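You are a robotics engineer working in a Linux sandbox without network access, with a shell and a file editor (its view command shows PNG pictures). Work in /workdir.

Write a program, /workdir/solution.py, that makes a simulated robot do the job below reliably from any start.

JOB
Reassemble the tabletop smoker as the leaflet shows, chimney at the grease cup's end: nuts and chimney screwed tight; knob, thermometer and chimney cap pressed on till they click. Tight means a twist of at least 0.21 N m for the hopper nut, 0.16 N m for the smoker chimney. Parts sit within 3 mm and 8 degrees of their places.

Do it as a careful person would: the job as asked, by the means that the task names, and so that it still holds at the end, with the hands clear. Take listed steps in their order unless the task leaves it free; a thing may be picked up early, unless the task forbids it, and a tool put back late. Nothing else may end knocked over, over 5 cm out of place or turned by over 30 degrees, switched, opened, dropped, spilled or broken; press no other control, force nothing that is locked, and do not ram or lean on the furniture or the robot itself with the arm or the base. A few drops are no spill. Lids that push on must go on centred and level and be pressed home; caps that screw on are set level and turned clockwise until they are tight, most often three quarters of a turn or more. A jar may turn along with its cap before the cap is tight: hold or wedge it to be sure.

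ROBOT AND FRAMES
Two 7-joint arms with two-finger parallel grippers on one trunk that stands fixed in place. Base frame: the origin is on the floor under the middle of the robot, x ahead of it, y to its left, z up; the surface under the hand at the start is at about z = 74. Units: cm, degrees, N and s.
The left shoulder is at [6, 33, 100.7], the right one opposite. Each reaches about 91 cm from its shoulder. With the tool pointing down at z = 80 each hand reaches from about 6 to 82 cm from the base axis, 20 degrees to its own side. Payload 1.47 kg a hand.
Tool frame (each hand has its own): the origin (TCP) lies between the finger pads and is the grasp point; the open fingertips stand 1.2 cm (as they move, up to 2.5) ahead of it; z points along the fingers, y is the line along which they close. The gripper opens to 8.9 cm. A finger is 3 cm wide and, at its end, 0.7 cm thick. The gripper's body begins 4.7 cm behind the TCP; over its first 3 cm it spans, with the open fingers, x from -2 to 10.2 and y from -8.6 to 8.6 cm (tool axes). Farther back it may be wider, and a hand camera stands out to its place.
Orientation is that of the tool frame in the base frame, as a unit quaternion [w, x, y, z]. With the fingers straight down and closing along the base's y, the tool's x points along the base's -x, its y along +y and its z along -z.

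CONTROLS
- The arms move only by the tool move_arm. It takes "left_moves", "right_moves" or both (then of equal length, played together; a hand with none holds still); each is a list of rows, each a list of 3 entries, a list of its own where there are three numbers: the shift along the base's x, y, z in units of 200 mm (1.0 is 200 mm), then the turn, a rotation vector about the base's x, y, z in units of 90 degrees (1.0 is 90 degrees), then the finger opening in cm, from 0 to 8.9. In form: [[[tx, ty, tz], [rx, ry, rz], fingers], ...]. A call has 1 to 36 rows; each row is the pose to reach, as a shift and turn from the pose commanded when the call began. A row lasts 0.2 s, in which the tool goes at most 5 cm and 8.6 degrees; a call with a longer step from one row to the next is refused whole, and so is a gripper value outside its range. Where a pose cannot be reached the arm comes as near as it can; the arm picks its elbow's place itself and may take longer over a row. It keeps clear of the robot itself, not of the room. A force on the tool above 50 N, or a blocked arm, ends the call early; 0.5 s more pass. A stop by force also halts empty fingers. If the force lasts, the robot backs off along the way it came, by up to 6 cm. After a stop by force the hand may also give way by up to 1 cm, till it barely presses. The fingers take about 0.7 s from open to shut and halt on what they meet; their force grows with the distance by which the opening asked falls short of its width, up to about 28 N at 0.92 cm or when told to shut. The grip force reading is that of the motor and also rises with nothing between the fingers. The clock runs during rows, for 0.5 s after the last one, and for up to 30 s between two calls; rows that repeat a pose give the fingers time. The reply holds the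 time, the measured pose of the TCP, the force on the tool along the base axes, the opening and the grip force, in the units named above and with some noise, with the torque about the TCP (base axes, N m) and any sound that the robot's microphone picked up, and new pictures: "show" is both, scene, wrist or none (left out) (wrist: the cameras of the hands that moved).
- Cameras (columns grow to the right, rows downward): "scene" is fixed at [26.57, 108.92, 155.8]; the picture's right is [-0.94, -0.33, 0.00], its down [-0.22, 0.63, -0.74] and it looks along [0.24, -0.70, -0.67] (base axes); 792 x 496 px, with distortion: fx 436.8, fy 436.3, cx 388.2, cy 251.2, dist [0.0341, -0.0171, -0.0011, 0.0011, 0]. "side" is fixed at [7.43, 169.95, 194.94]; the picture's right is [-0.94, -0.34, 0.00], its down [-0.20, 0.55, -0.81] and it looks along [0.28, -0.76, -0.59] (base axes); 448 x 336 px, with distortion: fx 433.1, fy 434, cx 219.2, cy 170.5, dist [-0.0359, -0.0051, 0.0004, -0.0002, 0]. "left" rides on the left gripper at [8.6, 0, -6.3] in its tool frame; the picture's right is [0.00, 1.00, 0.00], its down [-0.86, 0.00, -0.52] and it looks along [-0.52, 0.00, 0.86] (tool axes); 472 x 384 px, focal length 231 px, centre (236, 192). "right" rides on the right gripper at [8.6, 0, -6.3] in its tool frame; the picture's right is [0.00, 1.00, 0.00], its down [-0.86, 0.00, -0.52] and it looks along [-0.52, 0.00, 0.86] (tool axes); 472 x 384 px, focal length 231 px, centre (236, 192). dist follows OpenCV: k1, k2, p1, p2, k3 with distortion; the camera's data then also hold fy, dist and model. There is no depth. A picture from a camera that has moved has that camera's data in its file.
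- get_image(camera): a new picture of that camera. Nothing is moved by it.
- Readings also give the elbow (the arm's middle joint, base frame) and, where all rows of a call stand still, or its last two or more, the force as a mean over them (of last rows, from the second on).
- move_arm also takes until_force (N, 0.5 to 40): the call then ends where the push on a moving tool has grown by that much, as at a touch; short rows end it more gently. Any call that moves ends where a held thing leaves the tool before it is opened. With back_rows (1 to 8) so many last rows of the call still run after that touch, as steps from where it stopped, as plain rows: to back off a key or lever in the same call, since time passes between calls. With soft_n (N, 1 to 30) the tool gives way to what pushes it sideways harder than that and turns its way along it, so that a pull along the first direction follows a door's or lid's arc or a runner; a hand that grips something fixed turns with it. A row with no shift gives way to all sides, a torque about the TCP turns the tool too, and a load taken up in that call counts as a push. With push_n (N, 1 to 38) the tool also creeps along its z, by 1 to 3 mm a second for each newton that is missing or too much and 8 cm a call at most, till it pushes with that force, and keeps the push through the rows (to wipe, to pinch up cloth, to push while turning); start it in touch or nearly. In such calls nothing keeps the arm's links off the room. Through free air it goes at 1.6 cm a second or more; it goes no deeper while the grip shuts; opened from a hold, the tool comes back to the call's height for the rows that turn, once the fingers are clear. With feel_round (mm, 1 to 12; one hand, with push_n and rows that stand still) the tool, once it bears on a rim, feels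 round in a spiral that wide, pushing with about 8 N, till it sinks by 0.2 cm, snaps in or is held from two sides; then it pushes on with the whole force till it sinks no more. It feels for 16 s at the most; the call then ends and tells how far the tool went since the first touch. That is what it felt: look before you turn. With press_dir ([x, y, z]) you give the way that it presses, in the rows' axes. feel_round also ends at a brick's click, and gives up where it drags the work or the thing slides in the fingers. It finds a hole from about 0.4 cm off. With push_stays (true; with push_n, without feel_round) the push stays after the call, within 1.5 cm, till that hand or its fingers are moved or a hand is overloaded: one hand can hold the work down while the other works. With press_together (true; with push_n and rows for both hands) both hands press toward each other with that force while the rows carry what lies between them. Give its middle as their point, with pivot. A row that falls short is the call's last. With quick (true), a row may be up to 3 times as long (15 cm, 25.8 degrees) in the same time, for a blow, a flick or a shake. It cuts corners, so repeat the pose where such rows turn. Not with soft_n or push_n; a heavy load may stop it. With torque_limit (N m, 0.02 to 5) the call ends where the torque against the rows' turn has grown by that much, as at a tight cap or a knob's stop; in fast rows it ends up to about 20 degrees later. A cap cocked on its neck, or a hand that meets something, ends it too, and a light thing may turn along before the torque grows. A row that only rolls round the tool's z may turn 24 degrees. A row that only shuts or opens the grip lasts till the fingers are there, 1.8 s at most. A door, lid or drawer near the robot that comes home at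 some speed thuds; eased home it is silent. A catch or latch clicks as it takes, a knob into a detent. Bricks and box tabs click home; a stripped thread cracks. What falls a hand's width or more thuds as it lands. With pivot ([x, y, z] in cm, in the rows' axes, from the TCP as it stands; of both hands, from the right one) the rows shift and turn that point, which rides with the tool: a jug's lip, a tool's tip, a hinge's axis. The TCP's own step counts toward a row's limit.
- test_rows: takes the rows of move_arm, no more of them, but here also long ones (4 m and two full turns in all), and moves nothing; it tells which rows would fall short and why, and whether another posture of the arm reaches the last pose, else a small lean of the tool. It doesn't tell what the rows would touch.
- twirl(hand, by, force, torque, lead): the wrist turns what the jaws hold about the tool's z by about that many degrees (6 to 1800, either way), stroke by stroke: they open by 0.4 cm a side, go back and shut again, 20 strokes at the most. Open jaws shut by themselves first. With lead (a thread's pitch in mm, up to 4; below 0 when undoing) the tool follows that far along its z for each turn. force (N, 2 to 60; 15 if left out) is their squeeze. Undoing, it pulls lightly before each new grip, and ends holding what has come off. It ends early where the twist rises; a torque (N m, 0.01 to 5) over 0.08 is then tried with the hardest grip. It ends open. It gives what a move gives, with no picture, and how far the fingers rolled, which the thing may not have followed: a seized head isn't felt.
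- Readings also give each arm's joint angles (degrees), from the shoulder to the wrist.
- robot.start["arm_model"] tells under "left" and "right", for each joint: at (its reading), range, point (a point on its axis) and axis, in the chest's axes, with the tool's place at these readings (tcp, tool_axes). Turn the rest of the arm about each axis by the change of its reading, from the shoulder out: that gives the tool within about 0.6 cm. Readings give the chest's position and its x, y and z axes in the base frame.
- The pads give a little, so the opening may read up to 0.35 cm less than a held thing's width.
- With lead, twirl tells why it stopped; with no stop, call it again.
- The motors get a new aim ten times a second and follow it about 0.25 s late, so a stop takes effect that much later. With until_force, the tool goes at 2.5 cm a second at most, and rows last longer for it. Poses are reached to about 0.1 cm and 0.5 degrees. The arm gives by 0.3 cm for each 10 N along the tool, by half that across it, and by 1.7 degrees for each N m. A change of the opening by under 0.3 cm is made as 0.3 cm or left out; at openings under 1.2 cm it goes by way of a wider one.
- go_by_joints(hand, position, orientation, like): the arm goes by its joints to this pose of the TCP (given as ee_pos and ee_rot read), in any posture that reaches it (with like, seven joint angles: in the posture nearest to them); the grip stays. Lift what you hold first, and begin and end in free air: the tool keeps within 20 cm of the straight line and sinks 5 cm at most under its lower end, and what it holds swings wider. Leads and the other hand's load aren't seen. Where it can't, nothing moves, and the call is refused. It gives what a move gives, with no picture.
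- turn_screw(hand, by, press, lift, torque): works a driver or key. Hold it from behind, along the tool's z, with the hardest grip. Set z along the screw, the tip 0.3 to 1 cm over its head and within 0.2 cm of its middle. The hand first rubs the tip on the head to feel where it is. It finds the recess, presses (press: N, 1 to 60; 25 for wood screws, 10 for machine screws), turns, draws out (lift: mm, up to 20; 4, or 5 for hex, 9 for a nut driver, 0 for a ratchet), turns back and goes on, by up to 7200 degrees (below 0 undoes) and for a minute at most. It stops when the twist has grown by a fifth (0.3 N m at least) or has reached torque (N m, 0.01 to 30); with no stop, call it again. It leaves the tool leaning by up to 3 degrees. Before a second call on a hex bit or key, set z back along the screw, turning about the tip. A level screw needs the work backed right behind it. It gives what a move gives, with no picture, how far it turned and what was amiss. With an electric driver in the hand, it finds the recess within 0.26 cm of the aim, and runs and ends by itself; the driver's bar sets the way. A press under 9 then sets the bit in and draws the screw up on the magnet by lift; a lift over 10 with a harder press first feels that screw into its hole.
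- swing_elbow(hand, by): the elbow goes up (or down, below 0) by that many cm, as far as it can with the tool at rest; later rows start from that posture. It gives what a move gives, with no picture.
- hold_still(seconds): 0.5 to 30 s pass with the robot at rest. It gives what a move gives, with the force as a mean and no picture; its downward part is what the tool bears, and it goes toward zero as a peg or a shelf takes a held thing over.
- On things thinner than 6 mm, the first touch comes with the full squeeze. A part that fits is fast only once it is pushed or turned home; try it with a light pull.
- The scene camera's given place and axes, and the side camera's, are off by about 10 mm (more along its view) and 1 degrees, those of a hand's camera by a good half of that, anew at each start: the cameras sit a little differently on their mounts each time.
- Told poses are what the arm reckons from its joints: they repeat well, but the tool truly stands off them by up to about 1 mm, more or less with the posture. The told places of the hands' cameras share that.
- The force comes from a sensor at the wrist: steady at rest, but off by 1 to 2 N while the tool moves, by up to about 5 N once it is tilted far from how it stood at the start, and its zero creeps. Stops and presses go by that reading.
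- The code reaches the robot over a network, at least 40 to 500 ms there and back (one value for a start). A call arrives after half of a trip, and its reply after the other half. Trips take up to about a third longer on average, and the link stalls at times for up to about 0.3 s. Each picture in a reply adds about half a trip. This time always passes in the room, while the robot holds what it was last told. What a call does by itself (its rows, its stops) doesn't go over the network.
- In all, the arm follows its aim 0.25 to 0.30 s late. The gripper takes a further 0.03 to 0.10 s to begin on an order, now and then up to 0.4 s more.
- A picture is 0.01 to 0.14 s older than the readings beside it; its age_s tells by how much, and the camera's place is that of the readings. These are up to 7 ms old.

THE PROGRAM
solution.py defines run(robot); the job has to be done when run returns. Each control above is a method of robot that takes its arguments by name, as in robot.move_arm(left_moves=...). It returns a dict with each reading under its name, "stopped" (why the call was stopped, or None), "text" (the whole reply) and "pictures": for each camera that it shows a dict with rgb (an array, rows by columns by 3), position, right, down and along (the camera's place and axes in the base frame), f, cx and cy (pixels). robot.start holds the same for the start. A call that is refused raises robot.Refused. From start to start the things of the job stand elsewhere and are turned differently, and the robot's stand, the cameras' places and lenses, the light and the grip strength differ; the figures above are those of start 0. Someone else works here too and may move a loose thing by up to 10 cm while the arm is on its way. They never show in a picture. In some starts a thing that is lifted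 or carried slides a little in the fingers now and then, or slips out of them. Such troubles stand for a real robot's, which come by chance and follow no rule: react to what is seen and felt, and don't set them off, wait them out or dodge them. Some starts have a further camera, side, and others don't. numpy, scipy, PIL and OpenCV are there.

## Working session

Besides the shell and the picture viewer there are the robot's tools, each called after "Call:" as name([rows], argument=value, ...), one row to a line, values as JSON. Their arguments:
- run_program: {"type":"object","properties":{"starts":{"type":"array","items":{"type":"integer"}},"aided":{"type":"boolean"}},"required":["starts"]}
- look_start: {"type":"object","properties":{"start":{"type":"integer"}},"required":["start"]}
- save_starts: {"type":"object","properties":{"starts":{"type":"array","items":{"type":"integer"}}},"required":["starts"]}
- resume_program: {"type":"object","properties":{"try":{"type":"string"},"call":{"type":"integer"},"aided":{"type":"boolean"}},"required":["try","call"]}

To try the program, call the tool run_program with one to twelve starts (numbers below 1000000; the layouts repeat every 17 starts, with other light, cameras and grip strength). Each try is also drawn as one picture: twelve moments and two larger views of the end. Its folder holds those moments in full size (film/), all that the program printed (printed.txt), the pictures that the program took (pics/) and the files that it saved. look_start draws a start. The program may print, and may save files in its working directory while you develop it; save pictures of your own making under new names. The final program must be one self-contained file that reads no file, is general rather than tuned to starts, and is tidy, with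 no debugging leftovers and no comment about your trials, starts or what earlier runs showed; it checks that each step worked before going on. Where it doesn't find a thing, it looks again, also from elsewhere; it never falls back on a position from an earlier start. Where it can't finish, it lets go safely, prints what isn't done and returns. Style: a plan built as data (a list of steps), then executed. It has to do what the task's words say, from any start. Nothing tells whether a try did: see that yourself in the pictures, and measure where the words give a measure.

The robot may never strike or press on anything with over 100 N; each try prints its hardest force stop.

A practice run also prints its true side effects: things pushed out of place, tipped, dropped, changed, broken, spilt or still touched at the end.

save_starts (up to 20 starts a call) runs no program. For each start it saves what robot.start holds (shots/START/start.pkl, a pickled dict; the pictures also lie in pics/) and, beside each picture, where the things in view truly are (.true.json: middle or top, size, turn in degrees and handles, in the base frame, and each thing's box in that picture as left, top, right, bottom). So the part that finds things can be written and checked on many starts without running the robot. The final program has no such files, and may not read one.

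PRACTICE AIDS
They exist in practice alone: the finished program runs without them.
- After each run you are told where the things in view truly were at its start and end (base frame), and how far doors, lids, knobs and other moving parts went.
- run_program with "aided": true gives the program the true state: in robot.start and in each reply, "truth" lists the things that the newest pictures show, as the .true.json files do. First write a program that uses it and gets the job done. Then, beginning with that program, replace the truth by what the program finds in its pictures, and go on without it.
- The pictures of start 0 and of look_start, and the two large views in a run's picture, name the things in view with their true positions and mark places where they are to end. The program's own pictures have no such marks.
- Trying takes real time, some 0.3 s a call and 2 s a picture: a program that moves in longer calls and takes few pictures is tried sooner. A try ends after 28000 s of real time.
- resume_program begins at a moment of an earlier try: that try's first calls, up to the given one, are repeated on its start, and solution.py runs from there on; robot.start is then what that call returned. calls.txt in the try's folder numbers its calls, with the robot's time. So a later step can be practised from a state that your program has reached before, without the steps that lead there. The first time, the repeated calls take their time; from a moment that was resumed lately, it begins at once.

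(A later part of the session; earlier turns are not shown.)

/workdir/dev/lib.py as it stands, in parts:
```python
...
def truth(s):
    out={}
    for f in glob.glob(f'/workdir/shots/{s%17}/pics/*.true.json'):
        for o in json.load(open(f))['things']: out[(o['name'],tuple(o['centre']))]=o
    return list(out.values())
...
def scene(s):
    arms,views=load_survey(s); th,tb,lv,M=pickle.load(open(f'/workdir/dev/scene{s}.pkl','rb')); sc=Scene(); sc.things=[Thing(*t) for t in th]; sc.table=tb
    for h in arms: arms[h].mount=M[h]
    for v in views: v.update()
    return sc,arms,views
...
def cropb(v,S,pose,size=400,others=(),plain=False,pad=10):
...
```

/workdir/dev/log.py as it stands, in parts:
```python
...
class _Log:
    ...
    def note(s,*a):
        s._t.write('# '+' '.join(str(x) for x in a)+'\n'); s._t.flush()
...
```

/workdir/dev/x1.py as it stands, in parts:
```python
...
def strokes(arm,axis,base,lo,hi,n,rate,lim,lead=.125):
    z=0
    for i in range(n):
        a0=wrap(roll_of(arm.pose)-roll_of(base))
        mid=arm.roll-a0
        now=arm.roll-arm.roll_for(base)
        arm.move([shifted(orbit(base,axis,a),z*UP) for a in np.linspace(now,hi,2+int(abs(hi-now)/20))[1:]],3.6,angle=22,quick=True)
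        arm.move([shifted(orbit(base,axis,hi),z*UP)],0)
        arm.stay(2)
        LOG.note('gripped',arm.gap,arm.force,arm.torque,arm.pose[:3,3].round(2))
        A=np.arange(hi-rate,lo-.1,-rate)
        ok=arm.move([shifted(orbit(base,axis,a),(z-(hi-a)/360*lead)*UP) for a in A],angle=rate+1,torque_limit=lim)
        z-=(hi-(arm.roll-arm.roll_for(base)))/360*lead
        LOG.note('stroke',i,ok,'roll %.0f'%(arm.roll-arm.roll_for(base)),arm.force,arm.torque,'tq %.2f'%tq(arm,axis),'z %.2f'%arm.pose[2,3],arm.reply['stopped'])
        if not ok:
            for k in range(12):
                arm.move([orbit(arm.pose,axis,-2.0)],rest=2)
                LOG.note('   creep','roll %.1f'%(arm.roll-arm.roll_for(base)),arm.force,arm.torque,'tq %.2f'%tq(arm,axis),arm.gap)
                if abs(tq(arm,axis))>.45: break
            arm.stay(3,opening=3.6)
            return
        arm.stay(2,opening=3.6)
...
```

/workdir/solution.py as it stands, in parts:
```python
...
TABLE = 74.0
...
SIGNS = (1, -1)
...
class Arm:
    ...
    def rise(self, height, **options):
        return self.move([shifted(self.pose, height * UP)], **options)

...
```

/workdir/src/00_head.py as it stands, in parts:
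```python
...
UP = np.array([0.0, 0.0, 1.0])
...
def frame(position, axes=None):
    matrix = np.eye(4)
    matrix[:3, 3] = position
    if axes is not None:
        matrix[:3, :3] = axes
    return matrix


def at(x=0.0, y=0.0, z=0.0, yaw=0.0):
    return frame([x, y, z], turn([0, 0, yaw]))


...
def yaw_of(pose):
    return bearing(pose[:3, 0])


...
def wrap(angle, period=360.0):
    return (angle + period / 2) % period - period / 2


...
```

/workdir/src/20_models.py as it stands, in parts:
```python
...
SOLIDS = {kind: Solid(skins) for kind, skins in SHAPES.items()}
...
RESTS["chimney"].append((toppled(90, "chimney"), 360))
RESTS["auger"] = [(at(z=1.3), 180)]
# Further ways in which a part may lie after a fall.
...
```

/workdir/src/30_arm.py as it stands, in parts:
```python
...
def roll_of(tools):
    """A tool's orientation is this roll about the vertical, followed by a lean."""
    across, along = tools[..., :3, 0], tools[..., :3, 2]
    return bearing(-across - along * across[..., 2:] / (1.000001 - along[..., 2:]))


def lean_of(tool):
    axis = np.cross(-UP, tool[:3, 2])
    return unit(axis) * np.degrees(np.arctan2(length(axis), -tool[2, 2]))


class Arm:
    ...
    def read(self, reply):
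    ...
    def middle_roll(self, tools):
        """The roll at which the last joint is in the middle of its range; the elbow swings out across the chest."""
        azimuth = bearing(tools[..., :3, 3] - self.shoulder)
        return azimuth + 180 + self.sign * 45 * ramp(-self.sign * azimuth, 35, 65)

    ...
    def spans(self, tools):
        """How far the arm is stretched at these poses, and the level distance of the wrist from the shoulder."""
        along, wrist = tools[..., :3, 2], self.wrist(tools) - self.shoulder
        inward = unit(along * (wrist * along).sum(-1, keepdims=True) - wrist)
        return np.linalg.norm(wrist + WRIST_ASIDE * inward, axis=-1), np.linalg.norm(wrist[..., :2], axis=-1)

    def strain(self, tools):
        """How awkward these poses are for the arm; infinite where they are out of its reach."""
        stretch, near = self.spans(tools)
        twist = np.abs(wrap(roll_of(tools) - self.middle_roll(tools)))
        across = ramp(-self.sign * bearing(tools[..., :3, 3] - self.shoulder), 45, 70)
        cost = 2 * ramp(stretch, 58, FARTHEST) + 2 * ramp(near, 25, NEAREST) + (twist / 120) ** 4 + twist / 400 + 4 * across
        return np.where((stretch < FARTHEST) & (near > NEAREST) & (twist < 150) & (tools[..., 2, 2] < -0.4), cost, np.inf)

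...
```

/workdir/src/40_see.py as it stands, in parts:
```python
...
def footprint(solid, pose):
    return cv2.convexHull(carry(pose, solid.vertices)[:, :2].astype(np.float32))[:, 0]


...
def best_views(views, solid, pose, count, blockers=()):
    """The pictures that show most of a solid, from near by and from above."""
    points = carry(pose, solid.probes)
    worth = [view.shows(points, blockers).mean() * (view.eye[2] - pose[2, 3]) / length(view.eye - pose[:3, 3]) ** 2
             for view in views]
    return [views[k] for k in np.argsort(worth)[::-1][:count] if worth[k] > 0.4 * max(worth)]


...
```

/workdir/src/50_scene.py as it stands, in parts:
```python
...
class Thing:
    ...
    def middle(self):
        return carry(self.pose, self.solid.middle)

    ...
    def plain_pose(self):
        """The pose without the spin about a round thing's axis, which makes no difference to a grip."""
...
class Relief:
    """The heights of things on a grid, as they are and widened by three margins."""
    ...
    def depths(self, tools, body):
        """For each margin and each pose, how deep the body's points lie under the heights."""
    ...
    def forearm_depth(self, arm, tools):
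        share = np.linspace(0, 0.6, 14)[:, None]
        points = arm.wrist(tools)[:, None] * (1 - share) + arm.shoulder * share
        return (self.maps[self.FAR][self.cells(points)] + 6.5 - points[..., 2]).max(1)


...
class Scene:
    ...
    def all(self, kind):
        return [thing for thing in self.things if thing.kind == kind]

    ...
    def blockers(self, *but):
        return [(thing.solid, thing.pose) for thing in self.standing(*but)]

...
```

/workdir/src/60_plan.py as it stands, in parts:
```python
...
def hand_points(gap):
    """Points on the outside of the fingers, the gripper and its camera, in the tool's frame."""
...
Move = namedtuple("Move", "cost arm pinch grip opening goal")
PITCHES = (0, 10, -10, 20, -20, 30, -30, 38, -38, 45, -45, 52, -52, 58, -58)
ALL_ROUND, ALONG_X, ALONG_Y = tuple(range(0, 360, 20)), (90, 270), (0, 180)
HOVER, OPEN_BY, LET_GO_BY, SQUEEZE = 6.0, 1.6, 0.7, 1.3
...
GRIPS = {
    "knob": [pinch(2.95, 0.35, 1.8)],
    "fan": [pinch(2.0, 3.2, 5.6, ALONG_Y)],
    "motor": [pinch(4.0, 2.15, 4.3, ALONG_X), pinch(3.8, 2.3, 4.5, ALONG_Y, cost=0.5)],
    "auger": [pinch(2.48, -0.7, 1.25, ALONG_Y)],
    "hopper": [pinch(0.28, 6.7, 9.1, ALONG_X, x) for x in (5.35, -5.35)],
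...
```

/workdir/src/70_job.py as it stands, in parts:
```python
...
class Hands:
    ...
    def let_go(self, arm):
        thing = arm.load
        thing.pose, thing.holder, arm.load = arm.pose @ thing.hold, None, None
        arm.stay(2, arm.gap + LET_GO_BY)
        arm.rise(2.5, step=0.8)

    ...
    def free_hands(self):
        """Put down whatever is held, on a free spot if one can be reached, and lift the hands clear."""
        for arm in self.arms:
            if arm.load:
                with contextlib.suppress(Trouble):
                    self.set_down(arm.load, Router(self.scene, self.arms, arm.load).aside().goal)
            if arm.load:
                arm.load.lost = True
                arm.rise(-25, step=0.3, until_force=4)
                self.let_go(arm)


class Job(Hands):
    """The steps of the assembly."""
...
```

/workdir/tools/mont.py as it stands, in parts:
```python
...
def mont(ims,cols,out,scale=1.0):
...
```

```bash
cd /workdir && cat dev/lib.py dev/log.py dev/det.py dev/plan.py dev/both.sh build.sh tools/tab.py
```

```text
import glob,time,pickle
for f in sorted(glob.glob('/workdir/src/[0-8]*.py')): exec(compile(open(f).read(),f,'exec'))
from tools.logs import read,decode
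def survey(s):
    return sorted(glob.glob(f'/workdir/runs/01[2-9]_start{s}')+glob.glob(f'/workdir/runs/0[2-9]?_start{s}'))[:1] or glob.glob(f'/workdir/runs/009_start{s}') + glob.glob(f'/workdir/runs/01[01]_start{s}')
class LOG:
    notes=[]; loud=False
    def note(*a):
        LOG.notes.append(a)
        if LOG.loud: print(*a)
    def keep(*a): pass
np.set_printoptions(suppress=True,linewidth=200)
from tools.mont import mont
import json
def truth(s):
    out={}
    for f in glob.glob(f'/workdir/shots/{s%17}/pics/*.true.json'):
        for o in json.load(open(f))['things']: out[(o['name'],tuple(o['centre']))]=o
    return list(out.values())
KIND={'pellet auger':'auger','auger motor':'motor','draft fan':'fan','small pellet hopper':'hopper','hopper guard':'guard','hopper cover':'cover','fire pot':'pot','burn plate':'plate','heat baffle':'baffle','small drip pan':'pan','half grate':'grate','grease cup':'cup','smoker hood':'hood','control knob':'knob','hopper nut':'nut'}
class FakeRobot:
    def __init__(s,d): s.start=d
def load_survey(s,path=None):
    L=read(path or survey(s)[0]); rb=FakeRobot(L[0][2]); arms={h:Arm(rb,h) for h in('left','right')}; views=[]
    for n,k,d in L:
        if n=='keep': break
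        for h in arms:
            if h in d['pictures']: arms[h].read(decode(d)); views.append(View(arms[h]))
    try: M=pickle.load(open('/workdir/dev/mounts.pkl','rb'))
    except: M={}
    for h,a in arms.items():
        vs=[v for v in views if v.arm is a]
        a.mount=mount_from_features(vs)
        for v in vs: v.update()
        a.wood=wood_tone(vs)
    return arms,views
def draw(v,things,z=1,box=None,gamma=.75,sp=None):
    lo,hi=(np.array([0,0]),np.array([472,384])) if box is None else box
    im=cv2.resize((255*(v.rgb[lo[1]:hi[1],lo[0]:hi[0],::-1]/255.)**gamma).astype(np.uint8),None,fx=z,fy=z,interpolation=cv2.INTER_CUBIC)
    for k,(S,pose) in enumerate(things):
        P,D=S.outline_points(carry(inverse(pose),v.eye),sp or length(v.eye-pose[:3,3])/60/z)
        if not len(P): continue
        P=carry(pose,P); P=P[v.shows(P,[t for j,t in enumerate(things) if j!=k])]
        for p in (v.pixels(P)-lo+.5)*z-.5: cv2.circle(im,tuple(np.round(p).astype(int).tolist()),0,(0,255,0),-1)
    return im
def crop(v,S,pose,size=160,others=()):
    uv=v.pixels(carry(pose,S.vertices)); lo=np.maximum(uv.min(0)-8,0).astype(int); hi=np.minimum(uv.max(0)+8,[472,384]).astype(int)
    if (hi-lo).min()<8: return np.zeros((8,8,3),np.uint8)
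    return draw(v,[(S,pose),*others],size/(hi-lo).max(),(lo,hi))
def scene(s):
    arms,views=load_survey(s); th,tb,lv,M=pickle.load(open(f'/workdir/dev/scene{s}.pkl','rb')); sc=Scene(); sc.things=[Thing(*t) for t in th]; sc.table=tb
    for h in arms: arms[h].mount=M[h]
    for v in views: v.update()
    return sc,arms,views
class _A: pass
class Keep: pass
def keeps(run,s,name=None,kind=None):
    out=[]
    for n,k,d in read(glob.glob(f'/workdir/runs/{run}_start{s}*')[0] if not glob.glob(f'/workdir/runs/{run}_start{s}') else f'/workdir/runs/{run}_start{s}'):
        if n!='keep' or (name and k not in name.split(',')): continue
        if kind and (d['thing'] is None or d['things'][d['thing']][0]!=kind): continue
        K=Keep(); K.name=k; K.n=d['n']; K.s=s; K.hold=d['hold']; sc=K.scene=Scene(); sc.table=d['table']; sc.level=d['level']
        for kd,p,f in d['things']: t=Thing(kd,p); t.seated=f; sc.things.append(t)
        K.thing=None if d['thing'] is None else sc.things[d['thing']]; K.host=None if d['host'] is None else sc.things[d['host']]
        K.arms={}
        for h,(m,w) in d['arms'].items(): a=K.arms[h]=_A(); a.mount=m; a.wood=w; a.side=h
        K.views=[]
        for h,tool,gap,told,f,c,png in d['views']:
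            v=View.__new__(View); v.arm=K.arms[h]; v.tool=tool; v.gap=gap; v.told=told; v.focal=f; v.centre=c; v.rgb=cv2.imdecode(png,1); v.update(); K.views.append(v)
        out.append(K)
    return out
def cropb(v,S,pose,size=400,others=(),plain=False,pad=10):
    uv=v.pixels(carry(pose,S.vertices)); lo=np.maximum(uv.min(0)-pad,0).astype(int); hi=np.minimum(uv.max(0)+pad,[472,384]).astype(int)
    if (hi-lo).min()<8: return np.zeros((8,8,3),np.uint8)
    z=size/(hi-lo).max(); im=draw(v,[],z,(lo,hi),gamma=.65)
    if not plain:
        for S2,p2 in [(S,pose),*others]:
            P,_=S2.outline_points(carry(inverse(p2),v.eye),length(v.eye-pose[:3,3])/231*7/z); P=carry(p2,P); P=P[v.shows(P)]
            for p in (v.pixels(P)-lo+.5)*z-.5: cv2.rectangle(im,tuple(np.floor(p).astype(int).tolist()),tuple((np.floor(p)+1).astype(int).tolist()),(0,255,0),-1)
    return im


# ---- development only
import pickle as _pk, time as _time, sys as _sys
class _Log:
    def __init__(s,r):
        s._r=r; s.start=r.start; s.Refused=r.Refused; s._f=open('log.pkl','wb'); s._t=open('log.txt','w'); s._n=0; s._dump('start',{},r.start); s._t0=_time.time()
    def _dump(s,name,k,d):
        e=dict(d); e['pictures']={c:{**p,'rgb':cv2.imencode('.png',p['rgb'])[1]} for c,p in d.get('pictures',{}).items() if s._n<0}
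        _pk.dump((name,k,e),s._f); s._f.flush()
    def note(s,*a):
        s._t.write('# '+' '.join(str(x) for x in a)+'\n'); s._t.flush()
    def keep(s,name,job,thing=None,views=(),host=None):
        T=job.scene.things
        _pk.dump(('keep',name,dict(n=s._n,things=[(t.kind,t.pose,t.seated) for t in T],thing=T.index(thing) if thing in T else None,host=T.index(host) if host in T else None,hold=thing.hold if thing is not None and thing.grip is not None else None,flags=[(t.lost,t.askew,t.holder and t.holder.side) for t in T],
          table=job.scene.table,level=job.scene.level,arms={a.side:(a.mount,a.wood) for a in job.arms},views=[(v.arm.side,v.tool,v.gap,v.told,v.focal,v.centre,cv2.imencode('.png',v.rgb)[1]) for v in views])),s._f); s._f.flush()
    def __getattr__(s,name):
        def call(**k):
            s._n+=1
            try: d=getattr(s._r,name)(**k)
            except s.Refused as e:
                s._t.write(f'{s._n} {name} REFUSED {e}\n'); _pk.dump((name,k,str(e)),s._f); raise
            s._dump(name,k,d)
            h=k.get('hand') or k.get('camera') or ('left' if 'left_moves' in k else 'right' if 'right_moves' in k else '')
            o='right' if h=='left' else 'left' if h else 'zzz'
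            txt=' | '.join(l.replace(h+'_','') for l in d['text'].split('\n') if not l.startswith((o+'_',o+' joints','chest',h+' joints',h+'_elbow',h+'_ee_rot')))
            kk={a:(len(b) if a.endswith('moves') else b) for a,b in k.items()}
            s._t.write(f'{s._n} [{_time.time()-s._t0:.0f}] {name} {kk} {txt}\n'); s._t.flush()
            return d
        return call
_run=run
def run(robot):
    global LOG
    LOG=_Log(robot); c=_time.process_time()
    np.set_printoptions(suppress=True,linewidth=200)
    try: _run(LOG)
    finally: print('real %.0f cpu %.0f'%(_time.time()-LOG._t0,_time.process_time()-c))
from dev.lib import *
import sys
def do(s,path=None):
    t=time.time(); arms,views=load_survey(s,path); sc=Scene(); LOG.notes=[]; miss=sc.survey(views); t1=time.time()
    scores=[x for n in LOG.notes if n[0]=='FOUND' for x in n[1]]
    sc.adjust(views,list(arms.values()))
    errs=[]
    for o in truth(s):
        k=KIND[o['name']]; ts=sc.all(k)
        if not ts: continue
        th=min(ts,key=lambda t:length(t.middle[:2]-o['centre'][:2])); e=th.middle[:2]-o['centre'][:2]; per=RESTS[k][0][1]
        ey=wrap(yaw_of(th.pose)-o['yaw'],180) if per else 0
        errs.append((k,e,ey))
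    good=np.array([e for k,e,y in errs if length(e)<.25])
    sm=sc.all('smoker')[0].pose
    print(s,'%.0f+%.0fs'%(t1-t,time.time()-t1),miss or '','lvl %.2f'%sc.level,'sm',sm[:2,3].round(2),round(yaw_of(sm),1),'BAD',[(k,e.round(1).tolist(),round(y)) for k,e,y in errs if length(e)>.25 or abs(y)>2],
      'weak',[x for x in scores if x[1]<.38],flush=True)
    if '-v' in sys.argv: print('    ',' '.join('%s %s%s'%(k,((sc.all(k)[0].middle if k!='leaflet' else sc.all(k)[0].pose[:,3])[:2]).round(),round(yaw_of(sc.all(k)[0].pose)) if k in('leaflet','hood') else 'L' if tilt_of(sc.all(k)[0].pose)>40 else '') for k in('thermometer','hood','chimney','cap','leaflet') if sc.all(k)))
    pickle.dump(([(t.kind,t.pose) for t in sc.things],sc.table,sc.level,{h:a.mount for h,a in arms.items()}),open(f'/workdir/dev/scene{s}.pkl','wb'))
    return sc,arms,views
if __name__=='__main__':
    for s in [int(a) for a in sys.argv[1:] if a[0]!='-']: do(s)
from dev.lib import *
import sys
def do(s):
    sc,arms,views=scene(s); arms=list(arms.values()); out=[]; t=time.time()
    job=Job.__new__(Job); job.scene=sc; job.arms=arms; parts=job.assign()
    for th in job.clear_way(parts):
        m=Router(sc,arms,th).aside(); out.append('FWD %s %s%.0f(%.0f)->%s'%(th.kind,m.arm.side[0],length(lean_of(th.plain_pose@m.grip)),m.cost,m.goal[:2,3])); th.pose=m.goal
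    for step,th in zip(PLAN,parts):
        kind=step.kind; host=sc.all(step.host)[0]
        goals=[host.pose@step.seat@at(yaw=a) for a in range(0,360,20 if kind in ROUND else RESTS[kind][0][1])]; txt=kind+':'; worst=0
        for hop in range(4):
            try:
                if th.lost: raise Trouble
                m=Router(sc,arms,th).next_move(goals,step.rise); worst=max(worst,m.cost)
                t0=length(lean_of(th.plain_pose@m.grip))
                th.holder,th.pinch,th.grip=m.arm,m.pinch,m.grip
                m=Router(sc,arms,th).next_move(goals,step.rise); th.holder=None
            except Trouble: txt+='FAIL'; th.pose=goals[0]; th.holder=None; break
            t1=length(lean_of(m.goal@m.grip)); txt+='%s%s(%.0f)'%(m.arm.side[0],'%.0f'%t0+('/%.0f'%t1 if abs(t1-t0)>3 else '') if t0>1 else '',worst); th.pose=m.goal
            if any(m.goal is g for g in goals): break
        try:
            if step.click: a,tl=Router(sc,arms,th).poke(); txt+='P%s%.0f'%(a.side[0],length(lean_of(tl))) if length(lean_of(tl))>11 else ''
            if step.thread: a,tl,sp=Router(sc,arms,th).stroke(); txt+='S%s%.0f~%d'%(a.side[0],length(lean_of(tl)),sp) if sp<150 else ''
        except Trouble: txt+='NOFASTEN'
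        if len(txt)>len(kind)+7 or worst>5 or 'FAIL' in txt: out.append(txt)
    print(s,'%.0fs'%(time.time()-t),' '.join(out),flush=True)
for s in sys.argv[1:]: do(int(s))
export OMP_NUM_THREADS=1 OPENBLAS_NUM_THREADS=1
(python -m $@ 0 1 2 3 4 5 6 7 8 > /tmp/a.txt 2>&1 & python -m $@ 9 10 11 12 13 14 15 16 > /tmp/b.txt 2>&1; wait); cat /tmp/a.txt /tmp/b.txt
cat src/[0-8]*.py dev/log.py > solution.py
import sys,glob,re,collections
run=sys.argv[1]; key=sys.argv[2]; D=collections.defaultdict(list)
for f in sorted(glob.glob(f'/workdir/runs/{run}_start*/log.txt'),key=lambda f:int(re.search(r'start(\d+)',f)[1])):
    s=re.search(r'start(\d+)',f)[1]; kind=None
    for l in open(f):
        m=re.match(r'# take (\w+)',l)
        if m: kind=m[1]
        m=re.search(key,l)
        if m: D[kind].append((s+':' if '-s' in sys.argv else '')+'/'.join(re.sub(r'\s+',' ',g or '').strip() for g in m.groups()))
for k,v in D.items(): print(k,' | '.join(v))
```

```bash
cd /workdir && cat > dev/t.py <<'E'
from dev.lib import *
ims=[]
for s in (7,15,16,0):
    sc,arms,views=scene(s)
    tr=[o for o in truth(s) if o['name']=='pellet auger'][0]
    print(s,tr['centre'],tr['yaw'],tr.get('size'), sc.all('auger')[0].pose[:3,3].round(2), yaw_of(sc.all('auger')[0].pose), sc.all('cradle')[0].pose[:3,3].round(1), yaw_of(sc.all('cradle')[0].pose))
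    p=at(*tr['centre'],tr['yaw']); S=SOLIDS['auger']
    for v in best_views(views,S,p,2): ims.append(cropb(v,S,p,380,plain=True,pad=16))
mont(ims,4)
E
python -m dev.t; cat tools/mont.py
```

```text
7 [33.5, -13.5, 76.0] -90.0 [9.9, 2.5, 2.5] [100.61 -56.41  75.26] 89.61738927149649 [ 33.5 -13.5  74. ] 89.92508969785958
15 [32.3, -19.9, 75.6] -133.0 [9.9, 2.5, 2.5] [ 32.9  -22.14  74.29] 98.65836177531284 [ 33.5 -18.7  74. ] 89.85823709185668
16 [43.5, -23.5, 76.0] -90.0 [9.9, 2.5, 2.5] [ 42.59 -20.45  74.74] 160.8488847046262 [ 43.5 -23.5  74. ] 90.01915239891935
0 [47.4, -35.0, 75.2] 153.0 [9.9, 2.5, 2.5] [ 47.75 -35.29  75.25] 152.97004663209447 [38.4 -8.6 74. ] 90.33309781796451
import cv2,numpy as np,sys
def mont(ims,cols,out,scale=1.0):
    ims=[cv2.imread(i) if isinstance(i,str) else i for i in ims]
    if scale!=1: ims=[cv2.resize(i,None,fx=scale,fy=scale,interpolation=cv2.INTER_CUBIC if scale>1 else cv2.INTER_AREA) for i in ims]
    h=max(i.shape[0] for i in ims); w=max(i.shape[1] for i in ims)
    rows=(len(ims)+cols-1)//cols
    M=np.zeros((rows*h,cols*w,3),np.uint8)
    for k,i in enumerate(ims):
        if i.ndim==2: i=cv2.cvtColor(i,cv2.COLOR_GRAY2BGR)
        M[(k//cols)*h:(k//cols)*h+i.shape[0],(k%cols)*w:(k%cols)*w+i.shape[1]]=i
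    cv2.imwrite(out,M)
if __name__=='__main__':
    mont(sys.argv[4:],int(sys.argv[2]),sys.argv[1],float(sys.argv[3]))Traceback (most recent call last):
  File "<frozen runpy>", line 203, in _run_module_as_main
  File "<frozen runpy>", line 88, in _run_code
  File "/workdir/dev/t.py", line 9, in <module>
    mont(ims,4)
    ~~~~^^^^^^^
TypeError: mont() missing 1 required positional argument: 'out'
```

View /workdir/v/a.png

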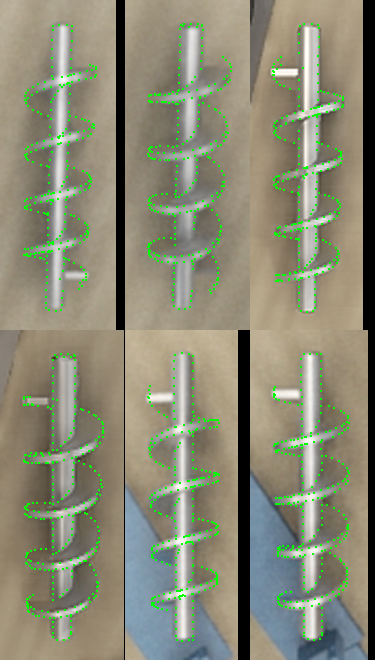

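```bash
cd /workdir && python - <<'E'
import re
p='src/20_models.py'; s=open(p).read()
s=s.replace('RESTS["auger"] = [(at(z=1.3), 180)]','RESTS["auger"] = [(at(z=height), 180) for height in (1.3, 1.65, 2.0)]')
open(p,'w').write(s)
E
time sh dev/both.sh dev.det
```

```text
0 18+2s True lvl 74.05 sm [60.03 18.91] -90.1 BAD [('auger', [0.3, -0.3], 0)] weak []
1 19+2s True lvl 73.98 sm [55.02 13.99] -90.0 BAD [] weak [('hood', 0.33), ('thermometer', 0.37), ('chimney', 0.37)]
2 17+2s True lvl 74.03 sm [65.03 19.03] -90.0 BAD [('auger', [-0.5, 0.1], 0)] weak []
3 19+2s True lvl 73.96 sm [65.06  8.95] -90.1 BAD [('auger', [-0.5, 0.2], 0)] weak []
4 20+2s True lvl 74.03 sm [55.05 14.02] -89.9 BAD [] weak []
5 21+2s  lvl 73.95 sm [50.04 19.  ] -90.0 BAD [('auger', [-0.2, -0.4], 0), ('grate', [0.6, -0.1], 0)] weak [('pot', 0.37), ('chimney', 0.24)]
6 22+2s True lvl 73.98 sm [54.92  8.98] -90.0 BAD [] weak []
7 20+2s True lvl 73.96 sm [55.03 13.97] -90.1 BAD [('auger', [0.0, 0.4], 0)] weak [('cradle', 0.37)]
8 16+2s True lvl 74.04 sm [60.09 13.94] -90.0 BAD [] weak []
9 17+2s True lvl 73.97 sm [54.96 14.02] -90.0 BAD [('auger', [-0.0, 0.5], 0)] weak [('thermometer', 0.36), ('pot', 0.35)]
10 19+2s True lvl 74.02 sm [54.98 18.97] -90.0 BAD [('auger', [-0.5, 0.2], 0)] weak []
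11 19+2s True lvl 74.02 sm [59.93  9.02] -90.0 BAD [('auger', [-0.2, -0.4], 0)] weak [('thermometer', 0.36), ('chimney', 0.35), ('pot', 0.35)]
12 19+2s  lvl 73.92 sm [69.95 19.06] -90.0 BAD [('auger', [0.0, 0.4], 0), ('hood', [-0.2, 0.2], 0)] weak [('stand', 0.3), ('chimney', 0.33), ('cap', 0.15)]
13 17+2s True lvl 73.94 sm [49.94 18.98] -90.0 BAD [] weak []
14 16+2s True lvl 73.98 sm [50.02  9.11] -89.9 BAD [('auger', [-0.3, 0.1], 0)] weak []
15 21+2s True lvl 73.99 sm [54.94  8.84] -90.1 BAD [('plate', [-0.1, -0.2], 0)] weak [('cradle', 0.37), ('leaflet', 0.34), ('chimney', 0.37), ('thermometer', 0.3)]
16 17+2s True lvl 74.01 sm [65.04  4.03] -90.1 BAD [('auger', [0.0, 0.6], 0)] weak []
real	3m12.702s
user	5m54.272s
sys	0m0.487s
```

```bash
cd /workdir && time sh dev/both.sh dev.plan
```

```text
0 7s FWD thermometer l10(3)->[40. 63.] nut:r20(3)Sr30~100 grate:r45(7) hood:l41(11) chimney:l52/38(5)l(5)
1 7s grate:r20(6) hood:l20(8) chimney:l52/38(5)l(5)
2 7s fan:r10(5) motor:r45(6) auger:r39/45(17)l10(17) nut:r20(4)Sr45~100 grate:r30(8) grate:r52(8) hood:l58(17) thermometer:FAIL chimney:l30/60(6)l(6) cap:l10(2)Pl20
3 7s FWD thermometer l38(13)->[74. 33.] auger:r11(7) nut:r20(3)Sr38~110 grate:r30(7) grate:r38(6) hood:l48(19) thermometer:l10(2)Pl20 chimney:l52/38(6)l(6) cap:l(1)Pl20
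4 7s hood:l20(8) thermometer:r30(7) chimney:l58/32(5)l(5)
5 6s auger:r16/20(5) grate:r20(5) hood:l10(5) thermometer:l(5) chimney:FAIL
6 10s fan:l30(6) hood:l14(8) chimney:l(10)l58/32(10)l(10)
7 7s fan:l20(9) plate:r10(6) grate:r30(6) hood:l20(8) chimney:l45(8)l(8)
8 8s FWD thermometer l10(10)->[48. 33.] auger:r14/10(5) hood:l38(10) chimney:l58/32(5)l(5)
9 6s hood:l10(6) thermometer:l20(5) chimney:l30/60(5)l(5)
10 7s auger:r10(7) grate:r30(6) hood:l14(7) chimney:l58/32(5)l(5)
11 8s FWD thermometer l30(7)->[46. 31.] hood:l22(9) chimney:l30/60(5)l10(5)
12 10s FWD thermometer r38(7)->[ 48. -49.] fan:FAIL nut:r38(5)Sr52~100 cup:l10(11) pot:FAIL plate:l20(15) baffle:FAIL pan:FAIL grate:r45(7) grate:r45(17)l30(17) hood:FAIL thermometer:r30(4)Pl20 chimney:FAIL cap:l45(5)Pl20
13 8s auger:r26/20(6) grate:r20(7) hood:l14(7) thermometer:l20(8) chimney:l52/38(5)l(5)
14 7s plate:l30(5) chimney:l30/60(5)l(5)
15 8s auger:r20(9) plate:l30(6) hood:l22(9) thermometer:r10(7) chimney:l58/32(6)l(6)
16 8s FWD grate r58(10)->[ 84. -37.] FWD thermometer r38(14)->[ 44. -65.] nut:r10(2)Sr30~100 grate:r30(6) grate:r52(8) hood:l36(12)l(12) chimney:l58/32(5)l(5) cap:l(2)Pl20
real	1m16.243s
user	2m23.519s
sys	0m0.355s
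```

```bash
cd /workdir && cat dev/plot.py | head -30; cat > dev/t.py <<'E'
from dev.lib import *
from tools.mont import mont
import sys
def top(sc,arms,z=5):
    im=np.full((115*z,180*z,3),255,np.uint8)
    def px(p): p=np.asarray(p)[...,:2]; return np.stack([(95-p[...,1])*z,(125-p[...,0])*z],-1).astype(np.int32)
    cv2.polylines(im,[px(sc.table)],True,(0,0,0))
    for t in sc.things:
        cv2.polylines(im,[px(footprint(t.solid,t.pose))],True,(200,0,0)); cv2.putText(im,t.kind[:6],tuple(px(t.middle).tolist()),0,.4,(0,0,200))
    for x in range(20,120,20): cv2.putText(im,str(x),tuple(px([x,94]).tolist()),0,.4,(0,100,0))
    for y in range(-80,90,20): cv2.putText(im,str(y),tuple(px([12,y]).tolist()),0,.4,(0,100,0))
    return im
ims=[]
for s in map(int,sys.argv[1:]):
    sc,arms,views=scene(s); ims.append(top(sc,arms,4))
    print(s,[(t.kind,t.middle.round(0).tolist()) for t in sc.things if t.kind in('thermometer','cap','chimney','leaflet','hood','fan','pot')])
mont(ims,2,'v/a.png')
E
python -m dev.t 2 12 3 16
```

```text
from dev.lib import *
import sys
ims=[]
for s in sys.argv[2:]:
    L=[(n,k,d) for n,k,d in read(f'/workdir/runs/{sys.argv[1]}_start{s}') if n!='keep' and isinstance(d,dict)]
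    for j,h in enumerate(('left','right')):
        J=np.array([d[h+'_joint angles'] for n,k,d in L]); P=np.array([d[h+'_ee_pos'] for n,k,d in L]); E=np.array([d[h+'_elbow'] for n,k,d in L])
        az=bearing(P-[6,33*(1-2*j),0]); im=np.full((240,640,3),255,np.uint8)
        for g in (-90,0,90): cv2.line(im,(0,int(120-g*.65)),(640,int(120-g*.65)),(200,200,200))
        for y,c in ((J[:,0],(0,0,255)),(J[:,2],(0,160,0)),(az,(255,0,0)),(J[:,1],(0,0,0)),((E[:,2]-100)*3,(200,0,200))):
            cv2.polylines(im,[np.c_[np.linspace(0,639,len(y)),120-y*.65].astype(np.int32)],False,c)
        cv2.putText(im,f'{s} {h} n={len(L)} red j1, green j3, blue az, black j2, pink elbow',(2,12),0,.4,(0,0,0)); ims.append(im)
mont(ims,2,'v/a.png')
if '4' in sys.argv: print({k:np.round(v,2).tolist() for k,v in L[0][2]['arm_model']['right'].items()})
2 [('hood', [93.0, 52.0, 80.0]), ('leaflet', [98.0, 15.0, 89.0]), ('fan', [44.0, -22.0, 77.0]), ('cap', [59.0, 74.0, 75.0]), ('pot', [47.0, 33.0, 76.0]), ('thermometer', [81.0, 19.0, 76.0]), ('chimney', [47.0, 62.0, 76.0])]
12 [('hood', [89.0, 58.0, 80.0]), ('leaflet', [49.0, 57.0, 89.0]), ('fan', [53.0, 6.0, 77.0]), ('pot', [54.0, 35.0, 76.0]), ('thermometer', [86.0, -9.0, 76.0]), ('chimney', [97.0, 25.0, 76.0]), ('cap', [55.0, 9.0, 75.0])]
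3 [('hood', [93.0, 47.0, 80.0]), ('leaflet', [100.0, 1.0, 89.0]), ('cap', [45.0, 65.0, 75.0]), ('pot', [46.0, 31.0, 76.0]), ('chimney', [44.0, 51.0, 76.0]), ('fan', [47.0, -8.0, 77.0]), ('thermometer', [83.0, 7.0, 76.0])]
16 [('hood', [87.0, 45.0, 80.0]), ('leaflet', [99.0, -3.0, 89.0]), ('fan', [40.0, 15.0, 77.0]), ('cap', [60.0, 59.0, 75.0]), ('chimney', [43.0, 58.0, 76.0]), ('pot', [49.0, 22.0, 76.0]), ('thermometer', [84.0, -5.0, 76.0])]
```

View /workdir/v/a.png

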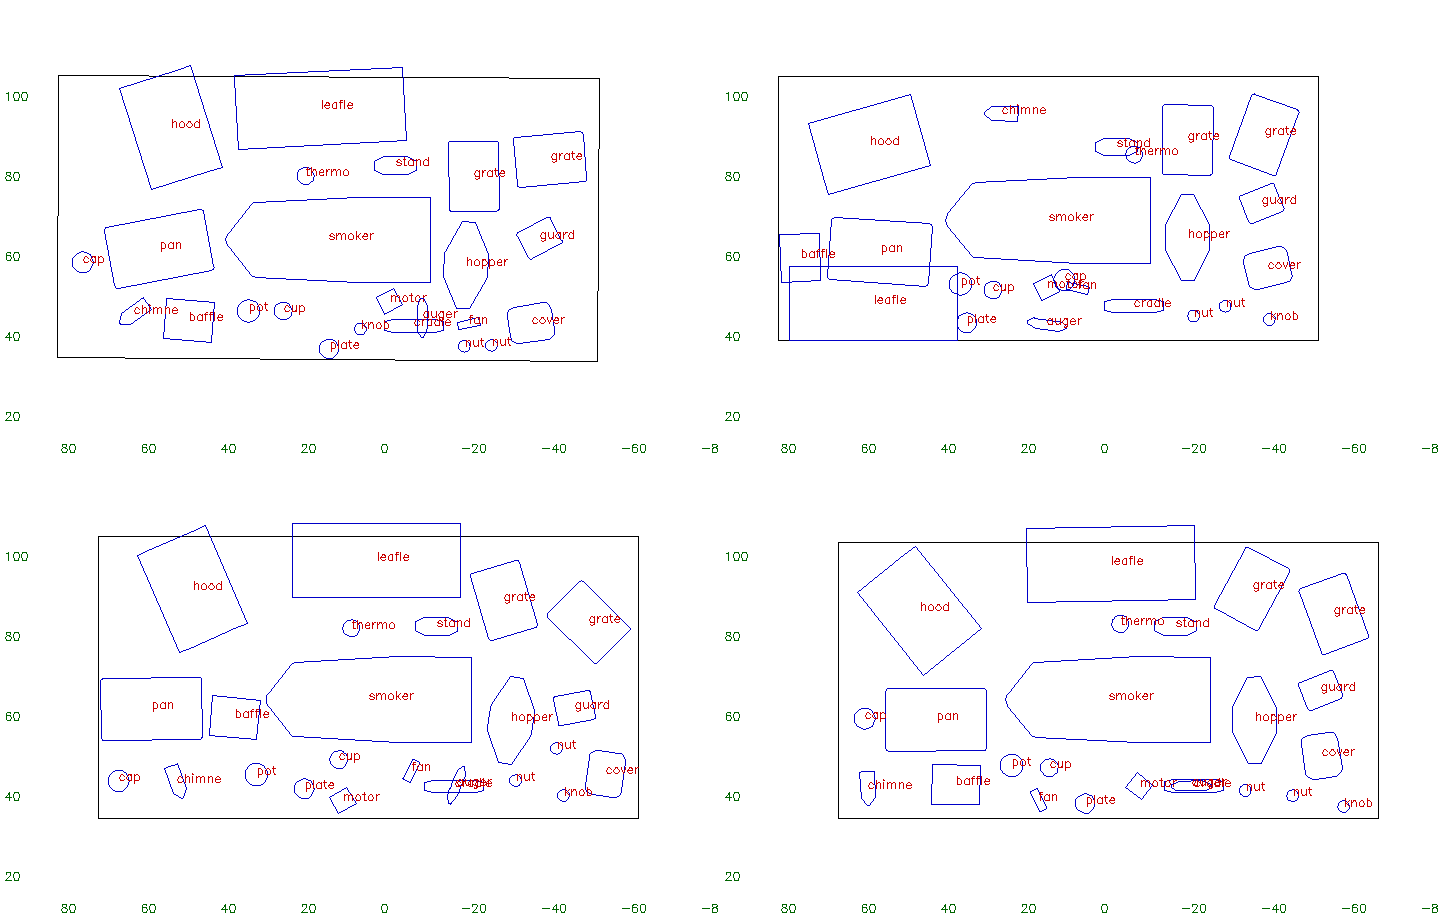

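```bash
cd /workdir && cp dev/t.py dev/top.py && cat > dev/t.py <<'E'
from dev.lib import *
import sys
for s in (2,3,16,11):
    sc,arms,views=scene(s); th=sc.all('thermometer')[0]; print(s,th.pose[:3,3].round(1), sc.all('leaflet')[0].pose[:3,3].round(1), round(yaw_of(sc.all('leaflet')[0].pose)))
    rel=Relief(sc.blockers(th)); g=GRIPS['thermometer'][0]; tools=th.plain_pose@g.tools
    for arm in arms.values():
        st=arm.strain(tools); st2=arm.strain(tools+frame(6*UP)-np.eye(4)); d=rel.depths(tools,hand_points(g.width+.7)); fa=rel.forearm_depth(arm,tools); sp=arm.spans(tools)[0]
        bad=np.maximum(d[0]+.1,0)+np.maximum(fa,0)+np.maximum(sp-64.3,0)+100*(np.abs(wrap(roll_of(tools)-arm.middle_roll(tools)))>150)
        for k in np.argsort(bad+.1*np.maximum(d[1],0))[:3]: print('  ',arm.side,'lean',lean_of(tools[k]).round(),'roll %.0f'%roll_of(tools[k]),'span %.1f st %.1f %.1f'%(sp[k],st[k],st2[k]),'depth',d[:,k].round(1),'fa %.1f'%fa[k])
E
python -m dev.t
```

```text
2 [81.  18.6 74. ] [88.7 14.4 74. ] 3
   left lean [ -0. -10.   0.] roll 180 span 64.6 st inf inf depth [-2.8 -2.8  1.   1. ] fa -8.7
   left lean [-6. -8.  0.] roll 140 span 65.0 st inf inf depth [-0.9  4.8  6.3  6.8] fa -8.7
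   left lean [-3. -9.  0.] roll 160 span 64.5 st inf inf depth [1.  1.  1.  6.3] fa -8.7
   right lean [ 13. -36.   0.] roll -160 span 70.1 st inf inf depth [4.3 5.6 6.  7.3] fa -5.2
   right lean [ 18. -49.   0.] roll -160 span 67.6 st inf inf depth [7.1 7.1 8.  8.4] fa -1.2
   right lean [ -0. -30.   0.] roll 180 span 74.0 st inf inf depth [1.1 3.  3.5 5. ] fa -6.9
3 [82.9  7.2 74. ] [90.7  0.9 74. ] 0
   left lean [ -0. -30.   0.] roll 180 span 62.7 st 1.5 1.5 depth [0.2 0.4 3.  3. ] fa -6.9
   left lean [ -0. -38.   0.] roll 180 span 60.6 st 0.9 0.8 depth [-2.7  4.1  4.1  4.3] fa -5.3
   left lean [ -7. -19.   0.] roll 160 span 65.4 st inf inf depth [-0.2 -0.2  1.8  2.8] fa -8.2
   right lean [ -0. -38.   0.] roll 180 span 67.0 st inf inf depth [-2.7  4.1  4.1  4.3] fa -5.3
   right lean [ 57. -10.   0.] roll -100 span 69.1 st inf inf depth [-0.8  1.4  7.5  8.4] fa -4.0
   right lean [ -0. -30.   0.] roll 180 span 69.0 st inf inf depth [0.2 0.4 3.  3. ] fa -6.9
16 [84.  -5.1 74. ] [89.7 -2.9 74. ] 1
   left lean [ -0. -45.   0.] roll 180 span 65.4 st inf inf depth [-1.5  5.1  5.1  5.1] fa -3.5
   left lean [ -0. -38.   0.] roll 180 span 66.8 st inf inf depth [-0.2  1.7  4.1  4.1] fa -5.3
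   left lean [ -0. -52.   0.] roll 180 span 64.3 st inf 1.9 depth [2.4 6.3 6.3 6.3] fa -1.2
   right lean [ -0. -30.   0.] roll 180 span 64.4 st inf inf depth [-2.8  0.4  1.6  3. ] fa -6.4
   right lean [ -0. -38.   0.] roll 180 span 62.3 st 1.4 1.3 depth [-0.2  1.7  4.1  4.1] fa -5.1
   right lean [ 39. -22.   0.] roll -120 span 63.6 st 1.9 1.8 depth [-1.5  3.5  7.1  7.6] fa -8.2
11 [77.8  4.6 74. ] [85.6  1.  74. ] 0
   left lean [ -0. -20.   0.] roll 180 span 62.1 st 1.3 1.4 depth [-2.8 -2.  -0.2  1.8] fa -8.1
   left lean [  7. -19.   0.] roll -160 span 63.6 st 1.9 2.0 depth [-0.2 -0.2  1.8  2.8] fa -8.1
   left lean [ -7. -19.   0.] roll 160 span 61.5 st 1.1 1.2 depth [-0.2 -0.2  1.8  2.8] fa -8.1
   right lean [ -0. -30.   0.] roll 180 span 63.3 st 1.8 1.8 depth [-1.5  0.4  3.   3. ] fa -6.9
   right lean [51. -9.  0.] roll -100 span 63.9 st 2.0 1.9 depth [-2.8  1.2  6.1  8.1] fa -6.2
   right lean [44. -8.  0.] roll 80 span 64.5 st inf inf depth [-1.3 -0.9  5.4  7.6] fa -8.6
```

```bash
cd /workdir && python - <<'E'
p='src/60_plan.py'; s=open(p).read()
s=s.replace('PITCHES = (0, 10, -10, 20, -20, 30, -30, 38, -38, 45, -45, 52, -52, 58, -58)','PITCHES = [0] + [k * angle for angle in (8, 14, 20, 25, 30, 35, 40, 46, 52, 58) for k in SIGNS]')
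open(p,'w').write(s)
p='src/70_job.py'; s=open(p).read()
s=s.replace('''                arm.rise(-25, step=0.3, until_force=4)
                self.let_go(arm)
''','''                arm.rise(-25, step=0.3, until_force=4)
                self.let_go(arm)
            if not arm.parked and arm.pose[2, 3] < TABLE + 32:
                arm.rise(HOVER, step=1.0)
''')
open(p,'w').write(s)
p='dev/log.py'; s=open(p).read()
s=s.replace('''_run=run
''','''_persist=Job.persist
def _p(self,thing,action):
    try: _persist(self,thing,action)
    except Trouble as t:
        print('GAVE UP',thing.kind,t); LOG.note('GAVEUP',thing.kind,t); self.free_hands()
Job.persist=_p
ATTEMPTS=4
_run=run
''')
open(p,'w').write(s)
E
sh build.sh; python -m pyflakes solution.py 2>/dev/null | head; python -c "import solution"; time sh dev/both.sh dev.plan
```

```text
0 10s FWD thermometer l14(4)->[40. 63.] nut:r14(3)Sr30~100 grate:r46(7) hood:l38(11) chimney:l52/38(5)l(5)
1 9s grate:r25(6) hood:l20(8) chimney:l52/38(5)l(5)
2 11s FWD thermometer l14(9)->[44. 73.] motor:r40(5) auger:r40/46(16)l8(16) nut:r25(4)Sr46~100 grate:r35(7) grate:r52(8) hood:l58(17) chimney:l30/60(6)l(6) cap:l8(1)Pl14
3 10s FWD thermometer l25(13)->[74. 33.] auger:r9(6) nut:r20(3)Sr35~110 grate:r30(7) grate:r40(6) hood:l48(18) thermometer:l14(2)Pl20 chimney:l52/38(6)l(6) cap:l(1)Pl20
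4 8s hood:l14(7) thermometer:l25(5) chimney:l58/32(5)l(5)
5 8s auger:r4/8(4) grate:r14(5) thermometer:l(5) chimney:FAIL
6 15s fan:l25(6) hood:l16(8) chimney:l(10)l58/32(10)l(10)
7 9s fan:l25(8) plate:r8(5) grate:r30(6) hood:l14(7) chimney:l46(8)l(8)
8 9s FWD thermometer l8(7)->[34. 23.] auger:r10/14(4) hood:l35(10) chimney:l58/32(5)l(5)
9 8s hood:l8(6) thermometer:l20(5) chimney:l30/60(5)l(5)
10 9s auger:r8(7) grate:r25(6) hood:l14(6) chimney:l58/32(5)l(5)
11 10s FWD thermometer l14(5)->[46. 31.] hood:l21(9) chimney:l30/60(5)l14(5)
12 15s FWD thermometer r35(7)->[ 48. -49.] fan:FAIL nut:r40(5)Sr52~100 cup:l40(10) pot:FAIL plate:l20(15) baffle:FAIL pan:FAIL grate:r46(7) grate:r46(18)l30(18) hood:FAIL thermometer:r35(4)Pl20 chimney:FAIL cap:l35(5)Pl25
13 11s auger:r26/20(6) grate:r25(7) hood:l14(7) chimney:l52/38(5)l(5)
14 9s plate:l30(5) chimney:l30/60(5)l(5)
15 11s auger:r20(9) plate:l30(6) hood:l21(9) thermometer:r8(7) chimney:l58/32(6)l(6)
16 10s FWD grate r58(10)->[ 84. -37.] FWD thermometer r35(14)->[ 44. -65.] nut:r14(2)Sr14~140 grate:r30(6) grate:r52(8) hood:l36(12)l(12) thermometer:r(1)Pr14 chimney:l58/32(5)l(5) cap:l(2)Pl20
real	1m39.237s
user	3m10.469s
sys	0m0.425s
```

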